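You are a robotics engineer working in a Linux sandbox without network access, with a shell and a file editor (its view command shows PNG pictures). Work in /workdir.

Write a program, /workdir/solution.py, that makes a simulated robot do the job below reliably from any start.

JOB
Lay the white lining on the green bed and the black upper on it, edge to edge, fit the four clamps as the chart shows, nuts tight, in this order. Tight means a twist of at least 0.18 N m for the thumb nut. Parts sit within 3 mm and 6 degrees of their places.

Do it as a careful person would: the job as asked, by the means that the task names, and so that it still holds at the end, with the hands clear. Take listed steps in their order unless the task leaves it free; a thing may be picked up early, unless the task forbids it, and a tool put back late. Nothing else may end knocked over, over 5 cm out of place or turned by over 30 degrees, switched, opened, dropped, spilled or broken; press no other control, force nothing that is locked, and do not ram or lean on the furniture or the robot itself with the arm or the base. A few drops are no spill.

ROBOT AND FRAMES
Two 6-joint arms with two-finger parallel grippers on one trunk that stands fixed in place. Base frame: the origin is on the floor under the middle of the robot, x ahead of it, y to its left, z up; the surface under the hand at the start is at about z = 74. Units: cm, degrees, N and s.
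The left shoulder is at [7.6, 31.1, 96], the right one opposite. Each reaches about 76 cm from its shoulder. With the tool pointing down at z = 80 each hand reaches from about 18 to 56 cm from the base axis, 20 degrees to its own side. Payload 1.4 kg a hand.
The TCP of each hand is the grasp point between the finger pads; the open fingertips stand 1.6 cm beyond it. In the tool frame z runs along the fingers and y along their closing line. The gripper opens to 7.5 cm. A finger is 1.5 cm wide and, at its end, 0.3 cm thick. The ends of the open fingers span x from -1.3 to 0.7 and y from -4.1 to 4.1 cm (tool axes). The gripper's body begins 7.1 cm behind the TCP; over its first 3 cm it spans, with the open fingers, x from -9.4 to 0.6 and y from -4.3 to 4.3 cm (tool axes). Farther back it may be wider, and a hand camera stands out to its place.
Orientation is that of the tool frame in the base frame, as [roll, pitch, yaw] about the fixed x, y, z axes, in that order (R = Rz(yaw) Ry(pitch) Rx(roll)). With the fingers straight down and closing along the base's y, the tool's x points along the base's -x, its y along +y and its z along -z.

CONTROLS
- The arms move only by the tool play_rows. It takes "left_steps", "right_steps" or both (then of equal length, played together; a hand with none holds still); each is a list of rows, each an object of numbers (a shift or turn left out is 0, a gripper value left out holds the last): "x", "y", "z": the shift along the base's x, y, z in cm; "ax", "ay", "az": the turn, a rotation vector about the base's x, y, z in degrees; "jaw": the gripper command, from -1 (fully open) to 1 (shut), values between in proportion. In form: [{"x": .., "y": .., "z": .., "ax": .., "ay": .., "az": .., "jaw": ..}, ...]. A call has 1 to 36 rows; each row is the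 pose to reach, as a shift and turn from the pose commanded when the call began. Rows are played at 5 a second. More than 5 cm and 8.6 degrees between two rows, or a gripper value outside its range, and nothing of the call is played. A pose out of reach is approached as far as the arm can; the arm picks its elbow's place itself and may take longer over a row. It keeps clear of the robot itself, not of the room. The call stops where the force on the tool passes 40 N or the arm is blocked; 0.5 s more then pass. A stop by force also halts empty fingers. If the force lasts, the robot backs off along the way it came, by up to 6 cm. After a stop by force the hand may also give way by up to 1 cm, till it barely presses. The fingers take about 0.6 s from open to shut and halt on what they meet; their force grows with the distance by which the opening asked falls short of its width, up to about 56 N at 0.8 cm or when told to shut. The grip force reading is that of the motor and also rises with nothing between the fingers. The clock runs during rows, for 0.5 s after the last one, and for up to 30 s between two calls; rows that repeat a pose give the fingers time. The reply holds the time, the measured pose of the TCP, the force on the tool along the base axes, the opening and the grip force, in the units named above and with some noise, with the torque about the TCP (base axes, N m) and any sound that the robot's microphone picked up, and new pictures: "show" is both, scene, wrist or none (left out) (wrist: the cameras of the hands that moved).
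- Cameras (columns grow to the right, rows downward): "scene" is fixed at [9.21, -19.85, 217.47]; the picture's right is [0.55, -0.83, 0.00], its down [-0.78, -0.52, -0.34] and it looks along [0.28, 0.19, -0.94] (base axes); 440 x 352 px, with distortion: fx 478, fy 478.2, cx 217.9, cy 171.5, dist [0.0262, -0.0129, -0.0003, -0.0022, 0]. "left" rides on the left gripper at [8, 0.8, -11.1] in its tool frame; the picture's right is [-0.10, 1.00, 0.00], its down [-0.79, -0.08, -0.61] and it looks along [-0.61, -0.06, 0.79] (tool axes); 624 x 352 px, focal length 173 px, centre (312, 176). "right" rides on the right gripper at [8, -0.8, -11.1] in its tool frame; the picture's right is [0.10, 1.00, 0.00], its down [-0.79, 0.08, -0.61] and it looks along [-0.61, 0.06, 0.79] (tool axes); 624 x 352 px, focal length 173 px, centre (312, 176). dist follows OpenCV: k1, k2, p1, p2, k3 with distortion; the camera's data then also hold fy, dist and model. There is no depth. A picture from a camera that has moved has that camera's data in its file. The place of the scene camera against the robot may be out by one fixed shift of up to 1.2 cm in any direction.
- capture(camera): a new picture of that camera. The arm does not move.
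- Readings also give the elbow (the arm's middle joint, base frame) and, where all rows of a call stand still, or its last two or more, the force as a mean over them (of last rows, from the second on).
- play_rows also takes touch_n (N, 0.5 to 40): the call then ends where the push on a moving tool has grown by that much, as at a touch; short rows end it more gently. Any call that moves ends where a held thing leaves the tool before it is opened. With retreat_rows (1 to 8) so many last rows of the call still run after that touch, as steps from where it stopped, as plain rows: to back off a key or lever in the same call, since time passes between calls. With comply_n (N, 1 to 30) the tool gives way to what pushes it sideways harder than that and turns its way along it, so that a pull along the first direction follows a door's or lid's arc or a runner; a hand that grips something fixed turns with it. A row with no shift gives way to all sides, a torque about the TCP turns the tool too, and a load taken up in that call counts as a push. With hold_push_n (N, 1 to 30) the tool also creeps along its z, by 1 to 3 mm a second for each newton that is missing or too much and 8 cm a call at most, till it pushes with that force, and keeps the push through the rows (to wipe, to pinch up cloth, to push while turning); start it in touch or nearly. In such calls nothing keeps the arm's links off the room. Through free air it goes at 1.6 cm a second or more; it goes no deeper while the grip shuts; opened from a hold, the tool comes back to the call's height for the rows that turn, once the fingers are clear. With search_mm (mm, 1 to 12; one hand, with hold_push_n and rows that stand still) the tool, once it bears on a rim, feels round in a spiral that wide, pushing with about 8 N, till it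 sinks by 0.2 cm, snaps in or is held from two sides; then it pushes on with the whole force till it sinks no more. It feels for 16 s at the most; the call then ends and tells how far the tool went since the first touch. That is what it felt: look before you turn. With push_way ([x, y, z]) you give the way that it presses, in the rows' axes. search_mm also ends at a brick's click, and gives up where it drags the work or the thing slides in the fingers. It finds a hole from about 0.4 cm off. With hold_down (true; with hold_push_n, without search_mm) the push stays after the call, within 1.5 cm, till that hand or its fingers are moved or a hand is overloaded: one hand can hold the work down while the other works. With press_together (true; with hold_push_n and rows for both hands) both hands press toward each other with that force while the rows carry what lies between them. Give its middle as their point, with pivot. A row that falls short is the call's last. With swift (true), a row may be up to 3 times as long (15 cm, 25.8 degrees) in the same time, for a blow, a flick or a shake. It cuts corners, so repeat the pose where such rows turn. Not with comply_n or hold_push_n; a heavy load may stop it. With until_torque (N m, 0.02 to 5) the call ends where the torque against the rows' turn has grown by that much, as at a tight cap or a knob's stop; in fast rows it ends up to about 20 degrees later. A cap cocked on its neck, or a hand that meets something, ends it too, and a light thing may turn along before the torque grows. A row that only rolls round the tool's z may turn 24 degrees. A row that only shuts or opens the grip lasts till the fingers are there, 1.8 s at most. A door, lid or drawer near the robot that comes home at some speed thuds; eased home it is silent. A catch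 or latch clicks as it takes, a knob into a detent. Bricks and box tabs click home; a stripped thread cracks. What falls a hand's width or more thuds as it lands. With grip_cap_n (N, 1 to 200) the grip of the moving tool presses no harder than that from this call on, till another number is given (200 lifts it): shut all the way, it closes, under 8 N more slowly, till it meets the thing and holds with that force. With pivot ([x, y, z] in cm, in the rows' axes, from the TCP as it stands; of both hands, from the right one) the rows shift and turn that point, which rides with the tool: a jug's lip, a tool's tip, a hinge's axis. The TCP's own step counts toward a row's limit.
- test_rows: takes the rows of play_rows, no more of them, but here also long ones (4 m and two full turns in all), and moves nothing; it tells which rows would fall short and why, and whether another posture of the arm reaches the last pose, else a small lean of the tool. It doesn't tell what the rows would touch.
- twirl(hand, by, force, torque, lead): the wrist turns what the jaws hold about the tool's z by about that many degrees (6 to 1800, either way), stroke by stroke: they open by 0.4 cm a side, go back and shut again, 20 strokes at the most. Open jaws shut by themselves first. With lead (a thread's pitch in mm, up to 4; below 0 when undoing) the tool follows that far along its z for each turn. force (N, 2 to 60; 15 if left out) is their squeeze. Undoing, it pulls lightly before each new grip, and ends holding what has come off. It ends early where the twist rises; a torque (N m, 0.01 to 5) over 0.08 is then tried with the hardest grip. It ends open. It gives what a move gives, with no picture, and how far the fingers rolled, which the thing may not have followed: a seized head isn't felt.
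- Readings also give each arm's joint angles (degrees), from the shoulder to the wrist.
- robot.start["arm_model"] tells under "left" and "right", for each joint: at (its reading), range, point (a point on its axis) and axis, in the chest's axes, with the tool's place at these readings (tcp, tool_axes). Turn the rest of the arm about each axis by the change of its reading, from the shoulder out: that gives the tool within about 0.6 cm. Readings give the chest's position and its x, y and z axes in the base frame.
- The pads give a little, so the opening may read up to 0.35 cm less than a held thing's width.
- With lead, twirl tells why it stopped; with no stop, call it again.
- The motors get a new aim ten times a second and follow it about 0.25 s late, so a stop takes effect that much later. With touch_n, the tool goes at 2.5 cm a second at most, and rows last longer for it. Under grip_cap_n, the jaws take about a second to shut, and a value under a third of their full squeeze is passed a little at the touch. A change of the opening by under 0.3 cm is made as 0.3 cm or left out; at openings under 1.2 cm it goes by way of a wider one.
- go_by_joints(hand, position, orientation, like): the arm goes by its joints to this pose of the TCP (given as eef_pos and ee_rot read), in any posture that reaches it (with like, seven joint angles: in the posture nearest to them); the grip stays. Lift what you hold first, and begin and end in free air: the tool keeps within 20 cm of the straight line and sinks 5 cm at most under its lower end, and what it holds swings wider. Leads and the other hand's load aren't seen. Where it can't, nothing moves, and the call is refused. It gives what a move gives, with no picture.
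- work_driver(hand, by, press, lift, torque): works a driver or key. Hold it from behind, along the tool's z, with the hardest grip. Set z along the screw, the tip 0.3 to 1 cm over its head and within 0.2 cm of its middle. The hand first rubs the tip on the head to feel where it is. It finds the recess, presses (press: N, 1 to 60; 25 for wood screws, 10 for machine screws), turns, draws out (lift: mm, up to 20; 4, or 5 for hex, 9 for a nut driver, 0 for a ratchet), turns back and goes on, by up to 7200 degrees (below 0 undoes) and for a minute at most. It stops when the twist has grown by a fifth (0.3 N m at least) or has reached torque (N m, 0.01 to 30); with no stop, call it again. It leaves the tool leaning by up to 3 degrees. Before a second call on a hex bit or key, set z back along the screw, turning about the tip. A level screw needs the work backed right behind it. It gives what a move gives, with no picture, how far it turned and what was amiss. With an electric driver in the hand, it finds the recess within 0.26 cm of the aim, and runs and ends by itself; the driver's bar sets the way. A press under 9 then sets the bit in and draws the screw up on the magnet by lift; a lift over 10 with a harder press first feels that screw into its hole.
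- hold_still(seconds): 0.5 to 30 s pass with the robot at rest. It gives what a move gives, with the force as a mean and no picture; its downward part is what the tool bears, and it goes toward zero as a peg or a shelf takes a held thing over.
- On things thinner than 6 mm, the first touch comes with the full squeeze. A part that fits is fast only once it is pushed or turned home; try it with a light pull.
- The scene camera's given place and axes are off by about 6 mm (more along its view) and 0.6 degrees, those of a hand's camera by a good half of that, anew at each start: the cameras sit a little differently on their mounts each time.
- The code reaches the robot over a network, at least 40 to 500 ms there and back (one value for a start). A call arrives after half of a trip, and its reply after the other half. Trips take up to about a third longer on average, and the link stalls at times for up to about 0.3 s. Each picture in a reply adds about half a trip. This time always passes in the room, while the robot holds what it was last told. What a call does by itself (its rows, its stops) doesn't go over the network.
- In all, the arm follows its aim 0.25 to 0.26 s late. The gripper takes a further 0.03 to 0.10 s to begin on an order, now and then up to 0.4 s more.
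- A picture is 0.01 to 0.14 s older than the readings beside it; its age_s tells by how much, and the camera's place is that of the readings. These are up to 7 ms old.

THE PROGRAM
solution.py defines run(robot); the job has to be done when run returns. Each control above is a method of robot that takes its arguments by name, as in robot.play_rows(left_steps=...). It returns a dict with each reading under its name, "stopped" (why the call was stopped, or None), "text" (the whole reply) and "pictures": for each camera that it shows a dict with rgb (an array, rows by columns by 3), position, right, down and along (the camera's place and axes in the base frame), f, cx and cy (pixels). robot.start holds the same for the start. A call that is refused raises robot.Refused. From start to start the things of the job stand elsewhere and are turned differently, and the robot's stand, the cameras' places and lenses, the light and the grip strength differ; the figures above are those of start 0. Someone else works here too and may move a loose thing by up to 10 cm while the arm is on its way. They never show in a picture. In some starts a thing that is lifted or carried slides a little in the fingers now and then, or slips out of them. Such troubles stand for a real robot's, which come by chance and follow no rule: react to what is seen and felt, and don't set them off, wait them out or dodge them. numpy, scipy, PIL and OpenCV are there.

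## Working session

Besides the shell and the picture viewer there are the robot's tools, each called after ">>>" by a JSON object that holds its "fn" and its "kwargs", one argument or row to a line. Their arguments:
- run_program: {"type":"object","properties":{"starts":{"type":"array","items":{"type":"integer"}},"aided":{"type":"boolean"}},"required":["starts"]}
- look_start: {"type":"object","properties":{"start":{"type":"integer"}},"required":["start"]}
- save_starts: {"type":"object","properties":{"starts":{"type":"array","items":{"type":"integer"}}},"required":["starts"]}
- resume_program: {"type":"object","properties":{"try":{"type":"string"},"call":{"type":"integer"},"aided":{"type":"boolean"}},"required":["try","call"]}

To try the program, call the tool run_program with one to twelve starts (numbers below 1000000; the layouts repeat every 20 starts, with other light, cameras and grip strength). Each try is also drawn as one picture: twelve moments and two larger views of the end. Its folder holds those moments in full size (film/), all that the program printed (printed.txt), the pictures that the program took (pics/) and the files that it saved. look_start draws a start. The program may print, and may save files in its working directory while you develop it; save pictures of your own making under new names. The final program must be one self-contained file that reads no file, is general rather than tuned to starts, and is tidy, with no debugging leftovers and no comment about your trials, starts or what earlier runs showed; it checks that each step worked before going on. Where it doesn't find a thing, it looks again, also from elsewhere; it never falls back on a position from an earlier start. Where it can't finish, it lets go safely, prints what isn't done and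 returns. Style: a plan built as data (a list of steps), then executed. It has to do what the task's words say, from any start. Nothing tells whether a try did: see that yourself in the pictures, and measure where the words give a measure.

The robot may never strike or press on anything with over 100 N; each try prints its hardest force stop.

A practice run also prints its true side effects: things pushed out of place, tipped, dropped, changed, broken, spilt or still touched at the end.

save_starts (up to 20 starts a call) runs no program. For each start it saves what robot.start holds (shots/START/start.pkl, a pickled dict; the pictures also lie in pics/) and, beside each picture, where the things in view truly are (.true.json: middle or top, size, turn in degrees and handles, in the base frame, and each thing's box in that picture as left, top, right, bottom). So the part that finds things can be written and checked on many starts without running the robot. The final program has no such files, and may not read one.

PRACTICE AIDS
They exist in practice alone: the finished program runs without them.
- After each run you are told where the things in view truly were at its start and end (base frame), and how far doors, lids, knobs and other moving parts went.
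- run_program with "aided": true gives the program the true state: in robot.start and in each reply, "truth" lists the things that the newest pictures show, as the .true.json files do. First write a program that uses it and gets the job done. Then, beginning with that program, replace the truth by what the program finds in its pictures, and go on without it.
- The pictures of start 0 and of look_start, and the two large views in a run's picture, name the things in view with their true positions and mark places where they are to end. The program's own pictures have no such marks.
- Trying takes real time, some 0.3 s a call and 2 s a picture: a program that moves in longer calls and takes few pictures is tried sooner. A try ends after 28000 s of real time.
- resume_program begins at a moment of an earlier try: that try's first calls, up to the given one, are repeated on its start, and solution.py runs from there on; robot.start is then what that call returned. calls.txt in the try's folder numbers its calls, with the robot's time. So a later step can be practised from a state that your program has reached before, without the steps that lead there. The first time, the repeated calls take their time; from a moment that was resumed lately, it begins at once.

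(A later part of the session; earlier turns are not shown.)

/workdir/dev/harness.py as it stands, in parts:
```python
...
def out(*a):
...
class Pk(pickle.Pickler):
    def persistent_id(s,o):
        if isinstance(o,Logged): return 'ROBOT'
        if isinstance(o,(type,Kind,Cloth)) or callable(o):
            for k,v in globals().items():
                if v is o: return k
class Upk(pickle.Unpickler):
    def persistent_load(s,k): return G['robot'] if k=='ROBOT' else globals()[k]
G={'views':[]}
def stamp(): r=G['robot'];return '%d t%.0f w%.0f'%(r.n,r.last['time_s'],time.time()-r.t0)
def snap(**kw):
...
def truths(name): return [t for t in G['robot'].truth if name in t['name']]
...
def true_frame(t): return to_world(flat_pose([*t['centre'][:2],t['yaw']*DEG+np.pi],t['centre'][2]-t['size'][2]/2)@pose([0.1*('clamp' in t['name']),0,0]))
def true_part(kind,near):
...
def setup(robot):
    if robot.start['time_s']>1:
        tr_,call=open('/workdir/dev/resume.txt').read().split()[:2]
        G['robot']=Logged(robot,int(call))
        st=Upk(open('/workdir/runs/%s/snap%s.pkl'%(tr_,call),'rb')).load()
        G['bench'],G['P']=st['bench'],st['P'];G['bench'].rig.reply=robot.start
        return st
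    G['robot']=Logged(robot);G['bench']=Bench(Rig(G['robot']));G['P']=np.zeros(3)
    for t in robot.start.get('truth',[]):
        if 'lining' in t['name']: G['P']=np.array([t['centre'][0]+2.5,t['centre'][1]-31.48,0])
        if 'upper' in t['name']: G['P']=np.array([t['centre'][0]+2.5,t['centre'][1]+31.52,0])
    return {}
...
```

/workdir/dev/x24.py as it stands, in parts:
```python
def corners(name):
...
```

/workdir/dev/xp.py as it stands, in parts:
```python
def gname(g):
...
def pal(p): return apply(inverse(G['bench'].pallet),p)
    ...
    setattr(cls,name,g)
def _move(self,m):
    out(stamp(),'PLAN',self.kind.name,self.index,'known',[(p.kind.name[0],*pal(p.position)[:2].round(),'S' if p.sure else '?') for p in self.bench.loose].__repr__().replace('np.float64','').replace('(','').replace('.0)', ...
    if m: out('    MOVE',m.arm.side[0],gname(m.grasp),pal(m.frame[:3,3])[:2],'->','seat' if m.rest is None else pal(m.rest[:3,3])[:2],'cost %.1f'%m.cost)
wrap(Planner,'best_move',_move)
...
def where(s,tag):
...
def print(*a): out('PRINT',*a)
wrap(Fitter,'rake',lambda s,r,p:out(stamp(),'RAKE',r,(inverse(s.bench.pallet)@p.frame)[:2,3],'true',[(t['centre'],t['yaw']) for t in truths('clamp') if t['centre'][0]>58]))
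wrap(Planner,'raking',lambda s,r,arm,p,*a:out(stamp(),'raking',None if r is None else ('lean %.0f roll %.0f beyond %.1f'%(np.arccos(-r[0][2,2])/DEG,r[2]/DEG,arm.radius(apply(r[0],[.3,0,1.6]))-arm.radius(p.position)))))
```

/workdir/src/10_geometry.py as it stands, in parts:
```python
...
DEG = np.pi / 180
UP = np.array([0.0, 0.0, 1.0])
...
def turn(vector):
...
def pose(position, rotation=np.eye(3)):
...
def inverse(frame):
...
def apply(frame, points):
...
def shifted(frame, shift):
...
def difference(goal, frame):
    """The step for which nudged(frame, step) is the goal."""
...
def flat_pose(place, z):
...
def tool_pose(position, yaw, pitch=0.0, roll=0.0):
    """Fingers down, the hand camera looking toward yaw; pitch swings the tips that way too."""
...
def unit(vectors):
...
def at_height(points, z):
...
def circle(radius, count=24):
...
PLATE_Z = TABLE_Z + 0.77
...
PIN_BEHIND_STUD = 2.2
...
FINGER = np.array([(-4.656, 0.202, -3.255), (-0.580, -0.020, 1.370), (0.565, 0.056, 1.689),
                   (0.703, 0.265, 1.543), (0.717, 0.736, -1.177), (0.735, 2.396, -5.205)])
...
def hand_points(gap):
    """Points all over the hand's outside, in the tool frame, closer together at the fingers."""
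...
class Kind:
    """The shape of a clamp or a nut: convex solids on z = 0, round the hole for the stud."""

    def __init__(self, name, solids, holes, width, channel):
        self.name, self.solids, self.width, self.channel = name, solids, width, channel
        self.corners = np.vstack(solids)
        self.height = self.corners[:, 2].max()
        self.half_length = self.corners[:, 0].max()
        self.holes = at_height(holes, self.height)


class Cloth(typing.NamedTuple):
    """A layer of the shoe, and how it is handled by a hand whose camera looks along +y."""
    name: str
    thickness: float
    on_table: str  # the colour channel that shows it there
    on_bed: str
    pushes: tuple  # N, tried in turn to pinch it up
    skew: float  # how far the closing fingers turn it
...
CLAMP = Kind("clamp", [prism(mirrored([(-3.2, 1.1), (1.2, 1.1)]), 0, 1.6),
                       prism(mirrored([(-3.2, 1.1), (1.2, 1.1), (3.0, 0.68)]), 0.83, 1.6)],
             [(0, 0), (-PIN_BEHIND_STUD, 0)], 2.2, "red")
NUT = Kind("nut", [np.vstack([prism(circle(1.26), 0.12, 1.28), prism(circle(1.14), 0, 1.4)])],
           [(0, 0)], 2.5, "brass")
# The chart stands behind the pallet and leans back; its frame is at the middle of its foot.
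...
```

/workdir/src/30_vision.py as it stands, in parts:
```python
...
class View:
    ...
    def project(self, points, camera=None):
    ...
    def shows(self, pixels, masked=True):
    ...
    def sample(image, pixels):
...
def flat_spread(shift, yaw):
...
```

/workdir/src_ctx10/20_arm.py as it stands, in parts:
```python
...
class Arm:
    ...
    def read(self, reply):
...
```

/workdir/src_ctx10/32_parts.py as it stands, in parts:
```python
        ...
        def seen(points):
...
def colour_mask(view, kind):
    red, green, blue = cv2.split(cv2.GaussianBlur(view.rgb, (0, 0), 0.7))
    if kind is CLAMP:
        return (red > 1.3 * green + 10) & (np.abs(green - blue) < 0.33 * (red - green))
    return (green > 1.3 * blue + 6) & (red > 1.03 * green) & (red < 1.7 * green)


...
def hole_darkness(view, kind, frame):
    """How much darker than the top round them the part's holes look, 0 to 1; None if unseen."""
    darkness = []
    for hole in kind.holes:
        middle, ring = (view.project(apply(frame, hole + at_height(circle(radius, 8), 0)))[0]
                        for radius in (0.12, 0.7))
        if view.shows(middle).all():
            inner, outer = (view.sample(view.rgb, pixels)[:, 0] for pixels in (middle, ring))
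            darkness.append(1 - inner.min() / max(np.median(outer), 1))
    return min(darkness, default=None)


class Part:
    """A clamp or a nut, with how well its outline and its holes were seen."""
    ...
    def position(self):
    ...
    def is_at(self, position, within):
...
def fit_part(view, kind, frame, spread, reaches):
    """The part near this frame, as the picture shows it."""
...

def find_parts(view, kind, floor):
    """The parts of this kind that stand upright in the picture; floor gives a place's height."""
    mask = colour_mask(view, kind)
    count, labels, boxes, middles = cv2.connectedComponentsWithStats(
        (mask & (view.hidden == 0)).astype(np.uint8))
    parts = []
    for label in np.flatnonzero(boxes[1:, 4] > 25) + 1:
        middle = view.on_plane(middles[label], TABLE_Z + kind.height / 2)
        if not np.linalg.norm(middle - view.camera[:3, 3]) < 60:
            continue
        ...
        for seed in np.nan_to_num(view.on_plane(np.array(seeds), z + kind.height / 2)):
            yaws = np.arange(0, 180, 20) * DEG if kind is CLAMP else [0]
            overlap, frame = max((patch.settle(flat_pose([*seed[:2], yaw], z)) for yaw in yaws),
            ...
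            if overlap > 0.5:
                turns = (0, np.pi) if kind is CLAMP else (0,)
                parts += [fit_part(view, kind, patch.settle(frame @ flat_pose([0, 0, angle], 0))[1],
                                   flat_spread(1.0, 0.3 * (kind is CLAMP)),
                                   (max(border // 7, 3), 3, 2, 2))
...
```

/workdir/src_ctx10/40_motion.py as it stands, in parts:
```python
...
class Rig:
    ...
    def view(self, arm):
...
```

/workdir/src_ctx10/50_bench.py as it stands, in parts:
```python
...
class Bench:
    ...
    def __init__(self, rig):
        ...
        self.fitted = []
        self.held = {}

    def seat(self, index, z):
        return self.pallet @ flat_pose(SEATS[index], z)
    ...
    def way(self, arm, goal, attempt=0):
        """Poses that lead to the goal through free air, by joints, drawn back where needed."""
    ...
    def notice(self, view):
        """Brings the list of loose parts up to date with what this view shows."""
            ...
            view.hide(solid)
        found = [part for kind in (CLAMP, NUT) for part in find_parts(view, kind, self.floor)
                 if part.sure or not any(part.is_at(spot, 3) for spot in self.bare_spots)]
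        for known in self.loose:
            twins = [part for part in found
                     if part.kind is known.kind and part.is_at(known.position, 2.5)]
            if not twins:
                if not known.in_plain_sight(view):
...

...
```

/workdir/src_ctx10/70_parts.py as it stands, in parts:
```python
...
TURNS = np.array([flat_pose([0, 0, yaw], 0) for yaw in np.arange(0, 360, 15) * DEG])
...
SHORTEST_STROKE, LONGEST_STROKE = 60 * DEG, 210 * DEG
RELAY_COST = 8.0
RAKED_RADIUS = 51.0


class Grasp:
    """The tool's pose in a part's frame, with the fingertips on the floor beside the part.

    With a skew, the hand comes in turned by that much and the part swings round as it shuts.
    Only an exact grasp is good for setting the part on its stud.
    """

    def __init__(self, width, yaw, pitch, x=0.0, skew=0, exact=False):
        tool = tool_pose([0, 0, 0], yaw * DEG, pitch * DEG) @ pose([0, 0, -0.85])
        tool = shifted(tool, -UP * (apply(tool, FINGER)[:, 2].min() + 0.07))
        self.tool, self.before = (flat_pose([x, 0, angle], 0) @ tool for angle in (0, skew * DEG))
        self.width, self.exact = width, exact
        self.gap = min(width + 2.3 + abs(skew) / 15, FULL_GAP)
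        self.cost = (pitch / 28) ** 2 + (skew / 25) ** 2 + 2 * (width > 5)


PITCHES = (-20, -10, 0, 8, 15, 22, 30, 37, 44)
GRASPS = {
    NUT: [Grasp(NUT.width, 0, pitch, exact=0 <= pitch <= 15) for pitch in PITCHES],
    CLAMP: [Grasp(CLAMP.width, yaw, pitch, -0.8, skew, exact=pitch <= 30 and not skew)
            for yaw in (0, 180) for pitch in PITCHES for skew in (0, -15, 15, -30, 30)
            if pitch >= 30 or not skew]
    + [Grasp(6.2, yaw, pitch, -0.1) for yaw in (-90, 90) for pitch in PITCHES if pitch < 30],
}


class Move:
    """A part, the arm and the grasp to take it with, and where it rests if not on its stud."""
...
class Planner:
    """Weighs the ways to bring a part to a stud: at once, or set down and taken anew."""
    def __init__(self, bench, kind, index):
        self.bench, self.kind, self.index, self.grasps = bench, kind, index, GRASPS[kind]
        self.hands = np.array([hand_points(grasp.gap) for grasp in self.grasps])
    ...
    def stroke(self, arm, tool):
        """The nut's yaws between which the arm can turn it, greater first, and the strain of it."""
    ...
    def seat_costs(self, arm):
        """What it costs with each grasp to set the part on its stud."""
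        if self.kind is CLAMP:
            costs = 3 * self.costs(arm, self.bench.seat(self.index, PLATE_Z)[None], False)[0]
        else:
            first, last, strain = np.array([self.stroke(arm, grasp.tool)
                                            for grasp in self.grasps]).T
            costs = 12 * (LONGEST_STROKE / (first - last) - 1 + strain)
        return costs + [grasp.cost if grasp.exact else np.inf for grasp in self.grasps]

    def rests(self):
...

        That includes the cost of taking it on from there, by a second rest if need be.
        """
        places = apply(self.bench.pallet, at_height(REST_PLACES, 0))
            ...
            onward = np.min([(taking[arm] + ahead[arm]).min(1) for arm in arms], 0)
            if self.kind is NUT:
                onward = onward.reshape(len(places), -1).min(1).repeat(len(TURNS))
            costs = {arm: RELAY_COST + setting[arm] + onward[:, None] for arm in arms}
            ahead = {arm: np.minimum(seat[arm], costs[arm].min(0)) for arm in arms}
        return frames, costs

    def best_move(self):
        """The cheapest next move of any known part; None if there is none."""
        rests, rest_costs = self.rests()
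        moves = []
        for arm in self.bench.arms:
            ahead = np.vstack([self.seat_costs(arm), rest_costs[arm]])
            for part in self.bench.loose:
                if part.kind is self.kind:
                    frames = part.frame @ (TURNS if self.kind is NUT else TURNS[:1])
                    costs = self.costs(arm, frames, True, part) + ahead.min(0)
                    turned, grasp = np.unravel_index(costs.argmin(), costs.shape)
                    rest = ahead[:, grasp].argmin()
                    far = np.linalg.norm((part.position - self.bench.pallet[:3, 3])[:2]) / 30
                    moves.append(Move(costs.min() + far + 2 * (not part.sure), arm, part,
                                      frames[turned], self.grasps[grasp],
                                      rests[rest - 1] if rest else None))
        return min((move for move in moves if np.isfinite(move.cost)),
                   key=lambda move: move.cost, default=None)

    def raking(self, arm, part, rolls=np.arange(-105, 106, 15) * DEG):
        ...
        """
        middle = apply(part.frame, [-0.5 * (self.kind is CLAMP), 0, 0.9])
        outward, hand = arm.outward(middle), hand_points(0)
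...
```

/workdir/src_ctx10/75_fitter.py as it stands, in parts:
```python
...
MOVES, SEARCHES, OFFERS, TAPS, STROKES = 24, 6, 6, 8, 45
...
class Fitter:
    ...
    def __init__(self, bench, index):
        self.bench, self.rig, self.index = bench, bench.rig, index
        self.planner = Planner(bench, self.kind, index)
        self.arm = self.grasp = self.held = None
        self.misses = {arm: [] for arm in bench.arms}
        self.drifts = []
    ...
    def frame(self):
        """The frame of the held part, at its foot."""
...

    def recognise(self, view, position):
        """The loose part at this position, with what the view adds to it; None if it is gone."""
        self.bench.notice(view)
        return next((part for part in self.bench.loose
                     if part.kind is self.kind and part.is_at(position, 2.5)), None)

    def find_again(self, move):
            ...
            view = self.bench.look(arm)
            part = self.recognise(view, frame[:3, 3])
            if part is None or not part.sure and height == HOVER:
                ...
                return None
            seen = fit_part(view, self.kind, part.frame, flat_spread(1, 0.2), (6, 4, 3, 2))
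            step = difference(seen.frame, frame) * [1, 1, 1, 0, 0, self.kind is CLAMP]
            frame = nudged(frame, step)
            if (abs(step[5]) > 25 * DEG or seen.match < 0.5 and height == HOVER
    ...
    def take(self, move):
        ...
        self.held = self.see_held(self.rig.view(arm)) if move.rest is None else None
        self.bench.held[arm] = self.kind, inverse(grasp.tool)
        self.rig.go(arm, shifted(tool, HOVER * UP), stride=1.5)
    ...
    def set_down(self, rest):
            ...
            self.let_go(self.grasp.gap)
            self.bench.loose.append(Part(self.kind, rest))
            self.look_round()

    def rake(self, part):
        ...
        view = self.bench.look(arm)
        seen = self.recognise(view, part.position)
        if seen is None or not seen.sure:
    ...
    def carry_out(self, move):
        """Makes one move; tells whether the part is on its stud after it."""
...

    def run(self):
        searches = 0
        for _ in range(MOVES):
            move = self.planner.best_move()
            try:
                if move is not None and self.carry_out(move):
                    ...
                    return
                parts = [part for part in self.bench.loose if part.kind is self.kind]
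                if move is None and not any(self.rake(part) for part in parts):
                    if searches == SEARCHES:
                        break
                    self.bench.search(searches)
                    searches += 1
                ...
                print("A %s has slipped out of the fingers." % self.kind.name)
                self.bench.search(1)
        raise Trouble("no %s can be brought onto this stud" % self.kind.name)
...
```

View /tmp/m.png

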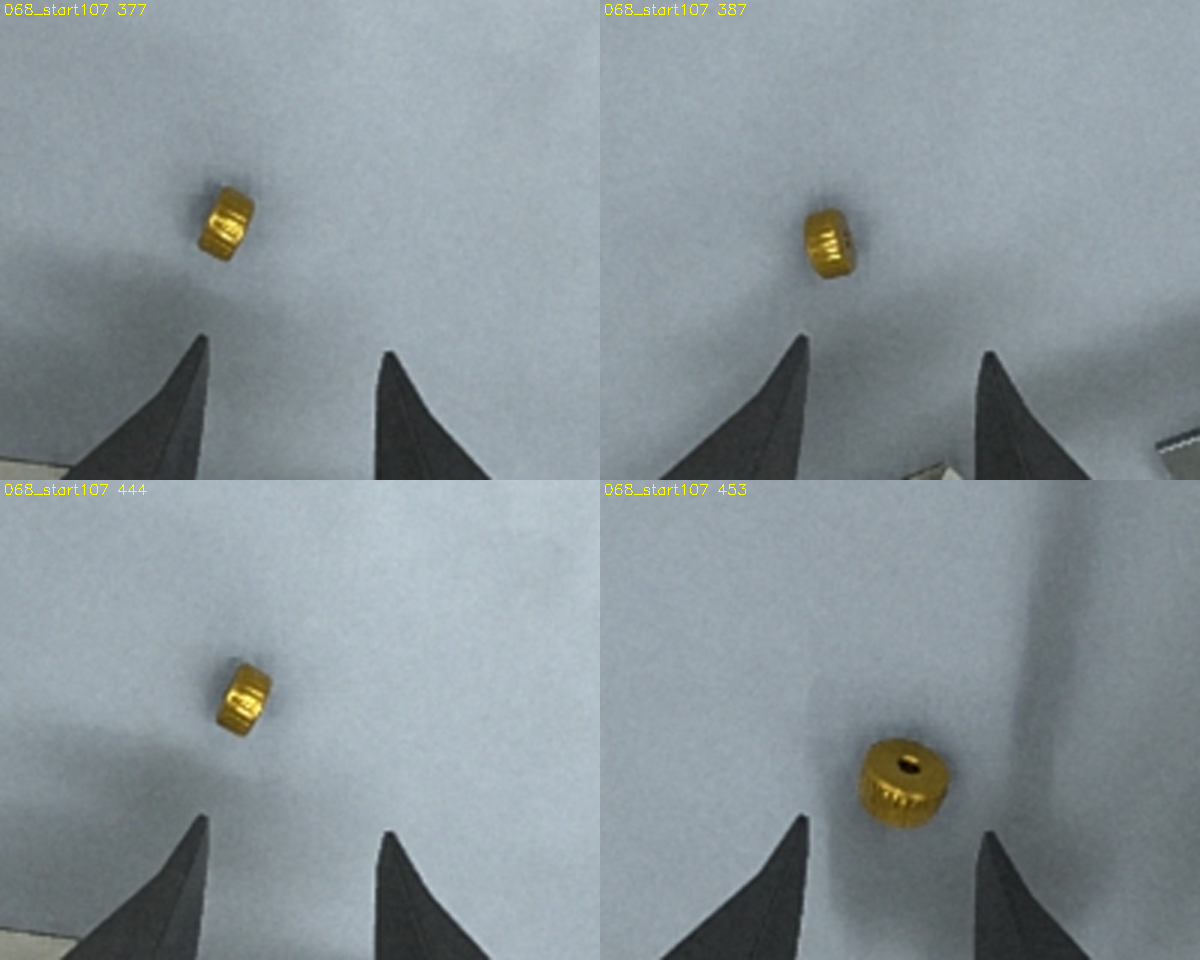

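```bash
cd /workdir && cp -r src src_ctx11 && cat src/40_motion.py | sed -n 1,184p | grep -n "def press" -A22; grep -n "half_length\|\.holes\|\.width" src/*.py | cut -c1-140; cat dev/x20.py dev/x25.py; cat build.py
```

```text
144:    def press(self, arm, goal, force, stride=0.6, **options):
145-        """Lowers the hand onto something at the goal, and makes its joints push straight down."""
146-        aims = self.route(arm, [shifted(goal, -0.25 * UP)], stride)[0]
147-        joints = arm.solve(aims[-1], arm.joints, arm.chain)[0]
148-        tool, points, axes = arm.chain(joints)
149-        levers = cross(axes, (tool @ FINGERTIPS)[:3, 3] - points) @ UP
150-        aims += between(tool, arm.chain(joints - force * levers / JOINT_STIFFNESS)[0], stride)
151-        return self.play({arm: aims}, hold=1, **options)
152-
153-    def stay(self, arm, **options):
154-        return self.play({arm: [arm.aim]}, **options)
155-
156-    def relax(self, arm, gap=None):
157-        """Takes back the push of a hand that leans on something; then its fingers may open."""
158-        self.play({arm: between(arm.aim, arm.read_pose, 0.7)})
159-        if gap is not None:
160-            self.stay(arm, hold=1, gap=gap)
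161-
162-    def open_slowly(self, arm, gap, rows):
163-        steps = [{"jaw": jaw_for(part)} for part in np.linspace(arm.gap, gap, rows + 1)[1:]]
164-        self.read(self.robot.play_rows(**{arm.side + "_steps": steps}))
165-
166-    def view(self, arm):
src/10_geometry.py:185:        self.name, self.solids, self.width, self.channel = name, solids, width, channel
src/10_geometry.py:188:        self.half_length = self.corners[:, 0].max()
src/10_geometry.py:189:        self.holes = at_height(holes, self.height)
src/32_parts.py:75:    for hole in kind.holes:
src/32_parts.py:88:        self.kind, self.frame, self.match, self.holes = kind, frame, match, holes
src/32_parts.py:96:        return self.match + np.clip(self.holes or 0, 0, 0.4)
src/32_parts.py:100:        return self.match > 0.7 and (self.holes or 0) > 0.2
src/70_parts.py:26:        self.width, self.exact = width, exact
src/70_parts.py:33:    NUT: [Grasp(NUT.width, 0, pitch, exact=0 <= pitch <= 15) for pitch in PITCHES],
src/70_parts.py:34:    CLAMP: [Grasp(CLAMP.width, yaw, pitch, -0.8, skew, exact=pitch <= 30 and not skew)
src/70_parts.py:145:        edge = 1 / max(along / self.kind.half_length, 2 * across / self.kind.width)
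src/75_fitter.py:7:RUNNING_GAP, FREE_GAP = NUT.width - 0.55, NUT.width + 1.5
src/75_fitter.py:34:        return abs(self.arm.gap - self.grasp.width) < 0.45
src/75_fitter.py:268:                self.let_go(CLAMP.width + 1.5)
src/75_fitter.py:318:        if arrived and gap > NUT.width:
def experiment(b,st):
    for number,(name,action,*arguments) in enumerate(PLAN):
        if number<=st.get('step',-1): continue
        if name==os.environ.get('X',STOP): break
        action(b,*arguments);out('DONE',stamp(),name)
        if 'lay' in name: cloth_truth()
        if number>2: snap(step=number)
STOP=''
STOP='find the clamps and nuts'
import sys,glob
parts=sorted(glob.glob('/workdir/src/*.py'))
if len(sys.argv)>1 and sys.argv[1]!='final':
    parts=[p for p in parts if p.split('/')[-1]<sys.argv[1]]+sys.argv[2:]
open('/workdir/solution.py','w').write(''.join(open(p).read() for p in parts))
```

```bash
cd /workdir && python3 - <<'E'
def sub(p,*pairs):
    s=open(p).read()
    for a,b in pairs:
        assert s.count(a)==1,(p,a,s.count(a))
        s=s.replace(a,b)
    open(p,'w').write(s)
sub('src/10_geometry.py',
('''    """The shape of a clamp or a nut: convex solids on z = 0, round the hole for the stud."""

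    def __init__(self, name, solids, holes, width, channel):
        self.name, self.solids, self.width, self.channel = name, solids, width, channel
        self.corners = np.vstack(solids)
        self.height = self.corners[:, 2].max()
        self.half_length = self.corners[:, 0].max()
        self.holes = at_height(holes, self.height)
''','''    """The shape of a clamp or a nut: convex solids on z = 0, round the hole for the stud.

    One that has fallen over is a kind of its own: the upright one, rolled about its x axis.
    """

    def __init__(self, name, solids, holes, channel, rolls=(), upright=None, roll=0):
        self.name, self.channel, self.upright, self.roll = name, channel, upright or self, roll
        height = np.vstack(solids)[:, 2].max()
        rolled = pose([0, 0, 0], turn([roll * DEG, 0, 0])) @ pose(-height / 2 * UP)
        self.length, self.width, self.height = np.ptp(apply(rolled, np.vstack(solids)), 0).round(1)
        rolled = shifted(rolled, self.height / 2 * UP)
        self.solids = [apply(rolled, solid) for solid in solids]
        self.corners = np.vstack(self.solids)
        self.mouths = [rolled @ pose([x, 0, z], turn([angle, 0, 0]))
                       for x in holes for z, angle in ((height, 0), (0, np.pi))]
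        self.fallen = [Kind(name, solids, holes, channel, (), self, angle) for angle in rolls]
'''),
('''             [(0, 0), (-PIN_BEHIND_STUD, 0)], 2.2, "red")''','''             (0, -PIN_BEHIND_STUD), "red", rolls=(90, -90, 180))'''),
('''           [(0, 0)], 2.5, "brass")''','''           (0,), "brass", rolls=(90,))'''))
sub('src/32_parts.py',
('''    if kind is CLAMP:
        return (red''','''    if kind.upright is CLAMP:
        return (red'''),
('''    """How much darker than the top round them the part's holes look, 0 to 1; None if unseen."""
    darkness = []
    for hole in kind.holes:
        middle, ring = (view.project(apply(frame, hole + at_height(circle(radius, 8), 0)))[0]
                        for radius in (0.12, 0.7))
        if view.shows(middle).all():
            inner, outer = (view.sample(view.rgb, pixels)[:, 0] for pixels in (middle, ring))
            darkness.append(1 - inner.min() / max(np.median(outer), 1))
    return min(darkness, default=None)
''','''    """How much darker than the face round them the part's holes look, from 0 to 1.

    A part on its side may well show none, and then gets a middling figure.
    """
    darkness = []
    for mouth in frame @ kind.mouths:
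        middle, ring = (view.project(apply(mouth, at_height(circle(radius, 8), 0)))[0]
                        for radius in (0.12, 0.7))
        facing = mouth[:3, 2] @ unit(view.camera[:3, 3] - mouth[:3, 3])
        if facing > 0.3 and view.shows(middle).all():
            inner, outer = (view.sample(view.rgb, pixels)[:, 0] for pixels in (middle, ring))
            darkness.append(1 - inner.min() / max(np.median(outer), 1))
    return min(darkness, default=0.25 * (abs(kind.roll) == 90))
'''),
('np.clip(self.holes or 0, 0, 0.4)','np.clip(self.holes, 0, 0.4)'),
('(self.holes or 0) > 0.2','self.holes > 0.2'),
('''def find_parts(view, kind, floor):
    """The parts of this kind that stand upright in the picture; floor gives a place's height."""
    mask = colour_mask(view, kind)
''','''def find_parts(view, kinds, floor):
    """The parts of these kinds, all of one colour, in the picture; floor gives a place's height."""
    mask = colour_mask(view, kinds[0])
'''),
('''    for label in np.flatnonzero(boxes[1:, 4] > 25) + 1:
''','''    for label, kind in itertools.product(np.flatnonzero(boxes[1:, 4] > 25) + 1, kinds):
'''),
('''            yaws = np.arange(0, 180, 20) * DEG if kind is CLAMP else [0]''','''            yaws = [0] if kind is NUT else np.arange(0, 180, 20) * DEG'''),
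('''turns = (0, np.pi) if kind is CLAMP else (0,)''','''turns = (0, np.pi) if kind.upright is CLAMP else (0,)'''),
('''0.3 * (kind is CLAMP)''','''0.3 * (kind is not NUT)'''),
('''    if kind.upright is CLAMP:
        return (red''','''    if kind is CLAMP:
        return (red'''))
sub('src/50_bench.py',
('''        self.held = {}
''','''        self.held = {}
        self.may_have_fallen = set()
'''),
('''        found = [part for kind in (CLAMP, NUT) for part in find_parts(view, kind, self.floor)
                 if part.sure or not any(part.is_at(spot, 3) for spot in self.bare_spots)]
        for known in self.loose:
            twins = [part for part in found
                     if part.kind is known.kind and part.is_at(known.position, 2.5)]
''','''        sought = [[kind] + kind.fallen * (kind in self.may_have_fallen) for kind in (CLAMP, NUT)]
        found = [part for kinds in sought for part in find_parts(view, kinds, self.floor)
                 if part.sure or not any(part.is_at(spot, 3) for spot in self.bare_spots)]
        for known in self.loose:
            twins = [part for part in found
                     if part.kind.upright is known.kind.upright and part.is_at(known.position, 2.5)]
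'''))
sub('src/70_parts.py',
('''    With a skew, the hand comes in turned by that much and the part swings round as it shuts.
    Only an exact grasp is good for setting the part on its stud.
    """

    def __init__(self, width, yaw, pitch, x=0.0, skew=0, exact=False):
        tool = tool_pose([0, 0, 0], yaw * DEG, pitch * DEG) @ pose([0, 0, -0.85])
        tool = shifted(tool, -UP * (apply(tool, FINGER)[:, 2].min() + 0.07))
        self.tool, self.before = (flat_pose([x, 0, angle], 0) @ tool for angle in (0, skew * DEG))
        self.width, self.exact = width, exact
''','''    With a skew, the hand comes in turned by that much and the part swings round as it shuts.
    With a tip, it sets the part down pitched by that much more, so that it topples over.
    Only an exact grasp is good for setting the part on its stud.
    """

    def __init__(self, width, yaw, pitch, x=0.0, skew=0, tip=0, exact=False):
        def on_floor(turned, pitched):
            tool = tool_pose([x, 0, 0], turned * DEG, pitched * DEG) @ pose([0, 0, -0.85])
            return shifted(tool, -UP * (apply(tool, FINGER)[:, 2].min() + 0.07))

        self.before, self.tool = on_floor(yaw + skew, pitch), on_floor(yaw, pitch + tip)
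        self.width, self.tips, self.exact = width, tip != 0, exact
'''),
('''PITCHES = (-20, -10, 0, 8, 15, 22, 30, 37, 44)
GRASPS = {
    NUT: [Grasp(NUT.width, 0, pitch, exact=0 <= pitch <= 15) for pitch in PITCHES],
    CLAMP: [Grasp(CLAMP.width, yaw, pitch, -0.8, skew, exact=pitch <= 30 and not skew)
            for yaw in (0, 180) for pitch in PITCHES for skew in (0, -15, 15, -30, 30)
            if pitch >= 30 or not skew]
    + [Grasp(6.2, yaw, pitch, -0.1) for yaw in (-90, 90) for pitch in PITCHES if pitch < 30],
}
''','''def grasps_for(kind):
    """Grasps across a part and along it; the latter roll a fallen part toward upright."""
    if kind is NUT:
        return [Grasp(NUT.width, 0, pitch, exact=0 <= pitch <= 15) for pitch in PITCHES]
    x = kind.corners[:, 0].max() - kind.length / 2
    grasps = [Grasp(kind.width, yaw, pitch, 8 * x, skew,
                    exact=kind is CLAMP and pitch <= 30 and not skew)
              for yaw in (0, 180) for pitch in PITCHES for skew in (0, -15, 15, -30, 30)
              if pitch >= 30 or not skew]
    grasps += [Grasp(kind.length, yaw, pitch, x)
               for yaw in (-90, 90) for pitch in PITCHES if pitch < 30]
    tip = np.arctan2(kind.width, kind.height) / DEG + 14
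    either_way = kind.roll == 180 or kind.upright is NUT
    return grasps + [Grasp(kind.length, yaw, pitch, x, tip=way * tip)
                     for yaw in (-90, 90) for pitch in PITCHES for way in (-1, 1)
                     if -32 < pitch + way * tip < 49 and (either_way or way * yaw * kind.roll < 0)]
'''),
('''RAKED_RADIUS = 51.0
''','''RAKED_RADIUS = 51.0
PITCHES = (-20, -10, 0, 8, 15, 22, 30, 37, 44)
'''),
('''index, GRASPS[kind]''','''index, grasps_for(kind)'''),
('''        if self.kind is CLAMP:
            costs = 3 * self.costs(arm, self.bench.seat(self.index, PLATE_Z)[None], False)[0]
        else:
            first, last, strain = np.array([self.stroke(arm, grasp.tool)
                                            for grasp in self.grasps]).T
            costs = 12 * (LONGEST_STROKE / (first - last) - 1 + strain)
''','''        if self.kind is NUT:
            first, last, strain = np.array([self.stroke(arm, grasp.tool)
                                            for grasp in self.grasps]).T
            costs = 12 * (LONGEST_STROKE / (first - last) - 1 + strain)
        else:
            costs = 3 * self.costs(arm, self.bench.seat(self.index, PLATE_Z)[None], False)[0]
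'''),
('''        That includes the cost of taking it on from there, by a second rest if need be.
''','''        That includes the cost of taking it on from there, by a second rest if need be. For a
        fallen part the way ends where it is tipped over.
'''),
('''            costs = {arm: RELAY_COST + setting[arm] + onward[:, None] for arm in arms}
''','''            onward = np.where([grasp.tips for grasp in self.grasps], 0, onward[:, None])
            costs = {arm: RELAY_COST + setting[arm] + onward for arm in arms}
'''),
('''        """The cheapest next move of any known part; None if there is none."""
        rests, rest_costs = self.rests()
        moves = []
        for arm in self.bench.arms:
            ahead = np.vstack([self.seat_costs(arm), rest_costs[arm]])
            for part in self.bench.loose:
                if part.kind is self.kind:
                    frames = part.frame @ (TURNS if self.kind is NUT else TURNS[:1])
                    costs = self.costs(arm, frames, True, part) + ahead.min(0)
                    turned, grasp = np.unravel_index(costs.argmin(), costs.shape)
                    rest = ahead[:, grasp].argmin()
                    far = np.linalg.norm((part.position - self.bench.pallet[:3, 3])[:2]) / 30
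                    moves.append(Move(costs.min() + far + 2 * (not part.sure), arm, part,
                                      frames[turned], self.grasps[grasp],
                                      rests[rest - 1] if rest else None))
''','''        """The cheapest next move of any known part; None if there is none."""
        parts = [part for part in self.bench.loose if part.kind is self.kind]
        if not parts:
            return None
        rests, rest_costs = self.rests()
        moves = []
        for arm in self.bench.arms:
            ahead = np.vstack([self.seat_costs(arm), rest_costs[arm]])
            for part in parts:
                frames = part.frame @ (TURNS if self.kind is NUT else TURNS[:1])
                costs = self.costs(arm, frames, True, part) + ahead.min(0)
                turned, grasp = np.unravel_index(costs.argmin(), costs.shape)
                rest = ahead[:, grasp].argmin()
                far = np.linalg.norm((part.position - self.bench.pallet[:3, 3])[:2]) / 30
                moves.append(Move(costs.min() + far + 2 * (not part.sure), arm, part,
                                  frames[turned], self.grasps[grasp],
                                  rests[rest - 1] if rest else None))
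'''),
('''[-0.5 * (self.kind is CLAMP), 0, 0.9]''','''[-0.5 * (part.kind.upright is CLAMP), 0, 0.9]'''),
('''        edge = 1 / max(along / self.kind.half_length, 2 * across / self.kind.width)''','''        edge = 0.5 / max(along / part.kind.length, across / part.kind.width)'''))
sub('src/75_fitter.py',
('''        self.planner = Planner(bench, self.kind, index)
        self.arm = self.grasp = self.held = None
''','''        self.planners = [Planner(bench, kind, index) for kind in [self.kind] + self.kind.fallen]
        self.planner = self.arm = self.grasp = self.held = None
'''),
('''    def recognise(self, view, position):
        """The loose part at this position, with what the view adds to it; None if it is gone."""
        self.bench.notice(view)
        return next((part for part in self.bench.loose
                     if part.kind is self.kind and part.is_at(position, 2.5)), None)
''','''    def recognise(self, view, known):
        """The known part with what the view adds to it; None if it is gone or lies another way."""
        self.bench.notice(view)
        return next((part for part in self.bench.loose
                     if part.kind is known.kind and part.is_at(known.position, 2.5)), None)
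'''),
('''self.recognise(view, frame[:3, 3])''','''self.recognise(view, part)'''),
('''self.recognise(view, part.position)''','''self.recognise(view, part)'''),
('''            seen = fit_part(view, self.kind, part.frame, flat_spread(1, 0.2), (6, 4, 3, 2))
            step = difference(seen.frame, frame) * [1, 1, 1, 0, 0, self.kind is CLAMP]
''','''            seen = fit_part(view, part.kind, part.frame, flat_spread(1, 0.2), (6, 4, 3, 2))
            step = difference(seen.frame, frame) * [1, 1, 1, 0, 0, part.kind is not NUT]
'''),
('''self.bench.held[arm] = self.kind, inverse(grasp.tool)''','''self.bench.held[arm] = move.part.kind, inverse(grasp.tool)'''),
('''            self.bench.loose.append(Part(self.kind, rest))
''','''            self.bench.loose.append(Part(self.kind, rest, match=0) if self.grasp.tips
                                    else Part(self.planner.kind, rest))
'''),
('''    def run(self):
        searches = 0
        for _ in range(MOVES):
            move = self.planner.best_move()
''','''    def next_move(self):
        """A move of an upright part, or else of a fallen one; None if there is neither."""
        for self.planner in self.planners:
            move = self.planner.best_move()
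            if move is not None:
                return move

    def search(self, attempt):
        self.bench.may_have_fallen.add(self.kind)
        self.bench.search(attempt)

    def run(self):
        searches = 0
        for _ in range(MOVES):
            move = self.next_move()
'''),
('''if part.kind is self.kind]
                if move is None''','''if part.kind.upright is self.kind]
                if move is None'''),
('''                    self.bench.search(searches)''','''                    self.search(searches)'''),
('''                self.bench.search(1)''','''                self.search(1)'''))
E
python3 build.py && python3 - <<'E'
import sys;sys.path.insert(0,'/workdir')
from solution import *
for k in [CLAMP,*CLAMP.fallen,NUT,*NUT.fallen]:
    g=grasps_for(k);print(k.name,k.roll,k.length,k.width,k.height,k.corners.min(0).round(2),k.corners.max(0).round(2),len(g),sum(x.tips for x in g))
E
cat dev/lib.py
```

```text
clamp 0 6.2 2.2 1.6 [-3.2 -1.1  0. ] [3.  1.1 1.6] 54 0
clamp 90 6.2 1.6 2.2 [-3.2 -0.8  0. ] [3.  0.8 2.2] 60 6
clamp -90 6.2 1.6 2.2 [-3.2 -0.8  0. ] [3.  0.8 2.2] 60 6
clamp 180 6.2 2.2 1.6 [-3.2 -1.1 -0. ] [3.  1.1 1.6] 60 6
nut 0 2.5 2.5 1.4 [-1.26 -1.26  0.  ] [1.26 1.26 1.4 ] 9 0
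nut 90 2.5 1.4 2.5 [-1.26 -0.7  -0.01] [1.26 0.7  2.51] 70 16
import pickle,numpy as np,glob,json,sys,time
exec(''.join(open(p).read() for p in sorted(glob.glob('/workdir/src/*.py'))))
np.set_printoptions(precision=2,suppress=True,linewidth=200)
def surveys():
    for f in sorted(glob.glob('/workdir/runs/02[78]_*/views.pkl')):
        d=pickle.load(open(f,'rb'))
        if len(d['log'])>5: yield f.split('/')[-2],d
def view_of(e,key='cam'): return View(e['pic'],e[key],e['cov'],e['mount'],e['gap'])
def true_frame(t):
    return flat_pose([*t['centre'][:2],t['yaw']*DEG+np.pi],t['centre'][2]-t['size'][2]/2)@pose([0.1*('clamp' in t['name']),0,0])
def tile(v,c,half=30,K=5,marks=(),label='',gamma=0.8):
    x0,y0=np.round(np.array(c)-half).astype(int)
    im=cv2.warpAffine(v.rgb.astype(np.uint8)[:,:,::-1],np.float32([[K,0,-x0*K+0.],[0,K,-y0*K+0.]]),(int(2*half*K),int(2*half*K)),flags=cv2.INTER_CUBIC)
    im=(255*(im/255.)**gamma).astype(np.uint8)
    for px,col in marks:
        for q in (np.array(px)-[x0,y0])*K: cv2.circle(im,tuple(np.round(np.clip(q,-1e4,1e4)).astype(int)),1,col,-1)
    cv2.putText(im,label,(2,12),0,0.4,(0,255,255),1)
    return im
def sheet(tiles,cols,path='/workdir/v/m.png'):
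    tiles=list(tiles)
    while len(tiles)%cols: tiles.append(tiles[0]*0)
    cv2.imwrite(path,np.vstack([np.hstack(tiles[k:k+cols]) for k in range(0,len(tiles),cols)]))
```

```bash
cd /workdir && python3 - <<'E'
p='src/70_parts.py';s=open(p).read()
s=s.replace('''    x = kind.corners[:, 0].max() - kind.length / 2
    grasps = [Grasp(kind.width, yaw, pitch, 8 * x, skew,
''','''    body, middle = (-0.8, -0.1) if kind.upright is CLAMP else (0, 0)
    grasps = [Grasp(kind.width, yaw, pitch, body, skew,
''').replace("Grasp(kind.length, yaw, pitch, x)","Grasp(kind.length, yaw, pitch, middle)").replace("Grasp(kind.length, yaw, pitch, x, tip","Grasp(kind.length, yaw, pitch, middle, tip")
open(p,'w').write(s)
p='dev/xp.py';s=open(p).read()
s=s.replace("[(p.kind.name[0],*pal","[(p.kind.name[0]+(str(p.kind.roll) if p.kind.roll else ''),*pal")
s=s.replace("def _move(self,m):\n","def _move(self,m):\n    if self.kind.roll and not any(p.kind is self.kind for p in self.bench.loose): return\n")
s=s.replace("gname(m.grasp),","gname(m.grasp)+('TIP' if m.grasp.tips else ''),")
s=s.replace("truths('clamp') if t['centre'][0]>58","truths('clamp') if t['centre'][0]>58")
open(p,'w').write(s)
p='dev/harness.py';s=open(p).read()
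s=s.replace("""        if isinstance(o,(type,Kind,Cloth)) or callable(o):""","""        if isinstance(o,Kind) and o.roll: return '%s.fallen[%d]'%(o.name.upper(),o.upright.fallen.index(o))
        if isinstance(o,(type,Kind,Cloth)) or callable(o):""").replace("else globals()[k]","else eval(k)")
s=s.replace("G['bench'].rig.reply=robot.start\n","G['bench'].rig.reply=robot.start\n        if not hasattr(G['bench'],'may_have_fallen'): G['bench'].may_have_fallen=set()\n")
open(p,'w').write(s)
E
cat > dev/x30.py <<'E'
def state(b,tag):
    out(stamp(),'STATE',tag,' '.join('%s%d(%.0f,%.0f)m%.2fh%.2f/t%s'%(p.kind.name[0],p.kind.roll,*pal(p.position)[:2],p.match,p.holes,(lambda t:t and (t.get('tilt') if np.linalg.norm(true_frame(t)[:2,3]-p.position[:2])<3 else 'X'))(true_part(p.kind.upright,p.position))) for p in b.loose))
def upset(b,F,kind,grasps):
    f=F(b,2);f.planner=p=Planner(b,kind,2);p.grasps=grasps
    p.hands=np.array([hand_points(g.gap) for g in grasps]);p.failures={a:np.zeros(len(grasps)) for a in b.arms}
    for _ in range(4):
        m=p.best_move()
        if m is None: out('no upsetting move');return
        n=len(p.failures[m.arm].nonzero()[0]);f.carry_out(m)
        if len(p.failures[m.arm].nonzero()[0])==n and m.grasp.tips: break
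    state(b,'upset %s %d'%(kind.name,kind.roll))
def experiment(b,st):
    step=st.get('step',-1)
    if step<0:
        for name,action,*a in PLAN[:4]: action(b,*a)
        b.may_have_fallen={CLAMP,NUT}
        b.search(0);state(b,'start')
        big=lambda w,x,yaws:[Grasp(w,y,p,x,tip=t) for y in yaws for p,t in ((44,-76),(-28,76))]
        upset(b,NutFitter,NUT,big(2.5,0,(0,)))
        upset(b,ClampFitter,CLAMP,grasps_for(CLAMP.fallen[2]))
        for k in (0,1):
            if any(p.kind is CLAMP.fallen[k] for p in b.loose):
                upset(b,ClampFitter,CLAMP.fallen[k],grasps_for(CLAMP.fallen[1-k]));break
        b.search(1);state(b,'searched');snap(step=1)
    if step<2:
        for F in (NutFitter,ClampFitter):
            f=F(b,2);f.planners=f.planners[1:]
            for _ in range(6):
                m=f.next_move()
                if m is None: break
                f.carry_out(m);state(b,'after move')
        snap(step=2)
E
python3 build.py 99 dev/harness.py dev/xc.py dev/xp.py dev/xk.py dev/x30.py && python3 -c "import solution"
```

```text
(no output)
```

>>> {"fn": "run_program", "kwargs": {
  "starts": [121,124,126,127],
  "aided": true
}}

```text
start 121: the program ran to its end; ended at 223 s after 71 calls; force stops 0; side effects: none; picture: runs/071_start121/film.png
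truly, at the start (base frame, cm): junior lining middle [30.2, 31.0, 74.1], its own corners [[38.5, 20.1, 74.1], [38.5, 41.9, 74.1], [20.4, 35.8, 74.1], [20.4, 26.2, 74.1]], 100% lying open; junior upper middle [30.2, -32.0, 74.2], its own corners [[38.5, -42.9, 74.2], [38.5, -21.1, 74.2], [20.4, -27.2, 74.2], [20.4, -36.8, 74.2]], 100% lying open; finger clamp middle [63.4, 26.4, 74.8], turned -21.0 degrees; finger clamp middle [52.5, 20.3, 74.8], turned 63.0 degrees; finger clamp middle [51.6, 8.0, 74.8], turned -14.0 degrees; finger clamp middle [45.0, 29.9, 74.8], turned -57.0 degrees; thumb nut middle [41.8, -21.5, 74.7], turned 72.0 degrees; thumb nut middle [51.4, -5.9, 74.7], turned -49.0 degrees; thumb nut middle [43.7, -37.9, 74.7], turned 90.0 degrees; thumb nut middle [54.7, -39.3, 74.7], turned -81.0 degrees; chart middle [67.0, -1.8, 87.3], turned -92.0 degrees
truly, at the end (base frame, cm): junior lining middle [30.2, 31.0, 74.1], its own corners [[38.5, 20.1, 74.1], [38.5, 41.9, 74.1], [20.4, 35.8, 74.1], [20.4, 26.2, 74.1]], 100% lying open; junior upper middle [30.8, -31.7, 74.2], its own corners [[38.4, -43.0, 74.2], [39.6, -21.4, 74.2], [21.3, -26.3, 74.2], [20.7, -35.9, 74.2]], 100% lying open; finger clamp middle [63.4, 26.4, 74.8], turned -21.0 degrees; finger clamp middle [52.5, 20.3, 74.8], turned 63.0 degrees; finger clamp middle [51.6, 8.0, 74.8], turned -14.0 degrees; finger clamp middle [38.9, 21.2, 74.9], turned -92.0 degrees; thumb nut middle [27.0, 19.9, 74.7], turned 119.0 degrees; thumb nut middle [51.4, -5.9, 74.7], turned -49.0 degrees; thumb nut middle [43.7, -37.9, 74.7], turned 90.0 degrees; thumb nut middle [54.7, -39.3, 74.7], turned -81.0 degrees; left insole middle [29.3, -53.7, 75.2], turned -90.0 degrees; left midsole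 middle [29.3, -63.5, 74.7], turned -90.0 degrees; side pad middle [44.5, -53.5, 74.4], turned -90.0 degrees; ball pad middle [44.5, -59.0, 74.4], turned -90.0 degrees; chart middle [67.0, -1.8, 87.3], turned -92.0 degrees; heel cushion middle [44.5, -65.0, 74.4], turned -90.0 degrees

start 124: the program ran to its end; ended at 250 s after 85 calls; force stops 0; side effects: none; picture: runs/071_start124/film.png
truly, at the start (base frame, cm): junior lining middle [30.2, 21.0, 74.1], its own corners [[38.5, 10.1, 74.1], [38.5, 31.9, 74.1], [20.4, 25.8, 74.1], [20.4, 16.2, 74.1]], 100% lying open; junior upper middle [30.2, -42.0, 74.2], its own corners [[38.5, -52.9, 74.2], [38.5, -31.1, 74.2], [20.4, -37.2, 74.2], [20.4, -46.8, 74.2]], 100% lying open; finger clamp middle [50.9, 13.8, 74.8], turned -56.0 degrees; finger clamp middle [46.2, 6.6, 74.8], turned -24.0 degrees; finger clamp middle [49.3, -0.3, 74.8], turned 155.0 degrees; finger clamp middle [52.3, 25.5, 74.8], turned -8.0 degrees; thumb nut middle [53.3, -43.4, 74.7], turned -58.0 degrees; thumb nut middle [42.9, -50.1, 74.7], turned 81.0 degrees; thumb nut middle [45.1, -32.4, 74.7], turned -63.0 degrees; thumb nut middle [44.7, -44.1, 74.7], turned 134.0 degrees; left insole middle [29.3, -63.7, 75.2], turned -90.0 degrees; left midsole middle [29.3, -73.5, 74.7], turned -90.0 degrees; left outsole middle [29.3, -84.0, 74.5], turned -90.0 degrees; heel cushion middle [44.5, -75.0, 74.4], turned -90.0 degrees; shank middle [50.7, -69.0, 75.2], turned 0.0 degrees
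truly, at the end (base frame, cm): junior lining middle [30.8, 20.0, 74.1], its own corners [[37.8, 8.2, 74.1], [40.2, 29.9, 74.1], [21.5, 25.7, 74.1], [20.6, 16.1, 74.1]], 100% lying open; junior upper middle [30.4, -42.6, 74.2], its own corners [[39.3, -53.1, 74.2], [38.2, -31.4, 74.2], [20.4, -38.3, 74.2], [20.9, -47.9, 74.2]], 100% lying open; finger clamp middle [29.2, -22.1, 75.6], turned 166.0 degrees; finger clamp middle [46.2, 6.6, 74.8], turned -24.0 degrees; finger clamp middle [49.3, -0.3, 74.8], turned 155.0 degrees; finger clamp middle [52.3, 25.5, 74.8], turned -8.0 degrees; thumb nut middle [53.3, -43.4, 74.7], turned -58.0 degrees; thumb nut middle [42.9, -50.1, 74.7], turned 81.0 degrees; thumb nut middle [29.2, 2.8, 75.5], turned 72.0 degrees; thumb nut middle [44.7, -44.1, 74.7], turned 134.0 degrees; chart middle [65.0, -13.7, 87.3], turned -91.0 degrees

start 126: the program ran to its end; ended at 271 s after 94 calls; force stops 0; side effects: none; picture: runs/071_start126/film.png
truly, at the start (base frame, cm): junior lining middle [35.2, 31.0, 74.1], its own corners [[43.5, 20.1, 74.1], [43.5, 41.9, 74.1], [25.4, 35.8, 74.1], [25.4, 26.2, 74.1]], 100% lying open; junior upper middle [35.2, -32.0, 74.2], its own corners [[43.5, -42.9, 74.2], [43.5, -21.1, 74.2], [25.4, -27.2, 74.2], [25.4, -36.8, 74.2]], 100% lying open; finger clamp middle [54.3, 26.6, 74.8], turned 153.0 degrees; finger clamp middle [56.5, 4.0, 74.8], turned 73.0 degrees; finger clamp middle [48.0, 29.6, 74.8], turned -98.0 degrees; finger clamp middle [58.1, 13.2, 74.8], turned 94.0 degrees; thumb nut middle [62.1, -36.5, 74.7], turned -95.0 degrees; thumb nut middle [54.3, -10.9, 74.7], turned -20.0 degrees; thumb nut middle [58.5, -28.2, 74.7], turned 129.0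 degrees; thumb nut middle [53.5, -28.3, 74.7], turned -175.0 degrees; left insole middle [34.3, -53.7, 75.2], turned -90.0 degrees; left midsole middle [34.3, -63.5, 74.7], turned -90.0 degrees; side pad middle [49.5, -53.5, 74.4], turned -90.0 degrees; ball pad middle [49.5, -59.0, 74.4], turned -90.0 degrees; left outsole middle [34.3, -74.0, 74.5], turned -90.0 degrees; heel cushion middle [49.5, -65.0, 74.4], turned -90.0 degrees
truly, at the end (base frame, cm): junior lining middle [35.1, 30.5, 74.1], its own corners [[42.6, 19.0, 74.1], [44.3, 40.7, 74.1], [25.7, 36.0, 74.1], [25.1, 26.4, 74.1]], 100% lying open; junior upper middle [35.2, -32.0, 74.2], its own corners [[43.5, -42.9, 74.2], [43.5, -21.1, 74.2], [25.4, -27.2, 74.2], [25.4, -36.8, 74.2]], 100% lying open; finger clamp middle [54.3, 26.6, 74.8], turned 153.0 degrees; finger clamp middle [34.1, 12.2, 75.6], turned -165.0 degrees; finger clamp middle [48.0, 29.6, 74.8], turned -98.0 degrees; finger clamp middle [58.1, 13.2, 74.8], turned 94.0 degrees; thumb nut middle [62.1, -36.5, 74.7], turned -95.0 degrees; thumb nut middle [41.6, 22.0, 74.9], turned 24.0 degrees; thumb nut middle [58.5, -28.2, 74.7], turned 129.0 degrees; thumb nut middle [53.5, -28.3, 74.7], turned -175.0 degrees; ball pad middle [49.5, -59.0, 74.4], turned -90.0 degrees; side pad middle [49.5, -53.5, 74.4], turned -90.0 degrees; heel cushion middle [49.5, -65.0, 74.4], turned -90.0 degrees; shank middle [55.7, -59.0, 75.2], turned 0.0 degrees; shank rest middle [55.7, -59.0, 74.5], turned -90.0 degrees; left insole middle [34.3, -53.7, 75.2], turned -90.0 degrees

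start 127: the program ran to its end; ended at 286 s after 89 calls; force stops 0; side effects: none; picture: runs/071_start127/film.png
truly, at the start (base frame, cm): junior lining middle [35.2, 26.0, 74.1], its own corners [[43.5, 15.1, 74.1], [43.5, 36.9, 74.1], [25.4, 30.8, 74.1], [25.4, 21.2, 74.1]], 100% lying open; junior upper middle [35.2, -37.0, 74.2], its own corners [[43.5, -47.9, 74.2], [43.5, -26.1, 74.2], [25.4, -32.2, 74.2], [25.4, -41.8, 74.2]], 100% lying open; finger clamp middle [49.7, 18.2, 74.8], turned -6.0 degrees; finger clamp middle [55.3, 12.1, 74.8], turned 151.0 degrees; finger clamp middle [53.5, 28.5, 74.8], turned 158.0 degrees; finger clamp middle [55.9, -10.2, 74.8], turned -102.0 degrees; thumb nut middle [70.8, -33.3, 74.7], turned -28.0 degrees; thumb nut middle [55.9, -37.7, 74.7], turned -115.0 degrees; thumb nut middle [47.4, -46.4, 74.7], turned 154.0 degrees; thumb nut middle [56.7, -20.7, 74.7], turned 149.0 degrees; left insole middle [34.3, -58.7, 75.2], turned -90.0 degrees; side pad middle [49.5, -58.5, 74.4], turned -90.0 degrees; chart middle [70.4, -5.5, 87.3], turned -90.0 degrees; ball pad middle [49.5, -64.0, 74.4], turned -90.0 degrees
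truly, at the end (base frame, cm): junior lining middle [36.5, 27.6, 74.1], its own corners [[45.8, 17.6, 74.1], [43.8, 39.2, 74.1], [26.3, 31.5, 74.1], [27.2, 21.9, 74.1]], 100% lying open; junior upper middle [35.8, -36.7, 74.2], its own corners [[43.2, -48.3, 74.2], [45.1, -26.6, 74.2], [26.5, -31.1, 74.2], [25.7, -40.7, 74.2]], 100% lying open; finger clamp middle [43.3, 17.1, 74.9], turned -44.0 degrees; finger clamp middle [55.3, 12.1, 74.8], turned 151.0 degrees; finger clamp middle [53.5, 28.5, 74.8], turned 158.0 degrees; finger clamp middle [55.9, -10.2, 74.8], turned -102.0 degrees; thumb nut middle [70.8, -33.3, 74.7], turned -28.0 degrees; thumb nut middle [33.4, 18.7, 75.3], turned 121.0 degrees; thumb nut middle [47.4, -46.4, 74.7], turned 154.0 degrees; thumb nut middle [56.7, -20.7, 74.7], turned 149.0 degrees; left insole middle [34.3, -58.7, 75.2], turned -90.0 degrees; left midsole middle [34.3, -68.5, 74.7], turned -90.0 degrees; side pad middle [49.5, -58.5, 74.4], turned -90.0 degrees; ball pad middle [49.5, -64.0, 74.4], turned -90.0 degrees; chart middle [70.4, -5.5, 87.3], turned -90.0 degrees; shank middle [55.7, -64.0, 75.2], turned 0.0 degrees
```

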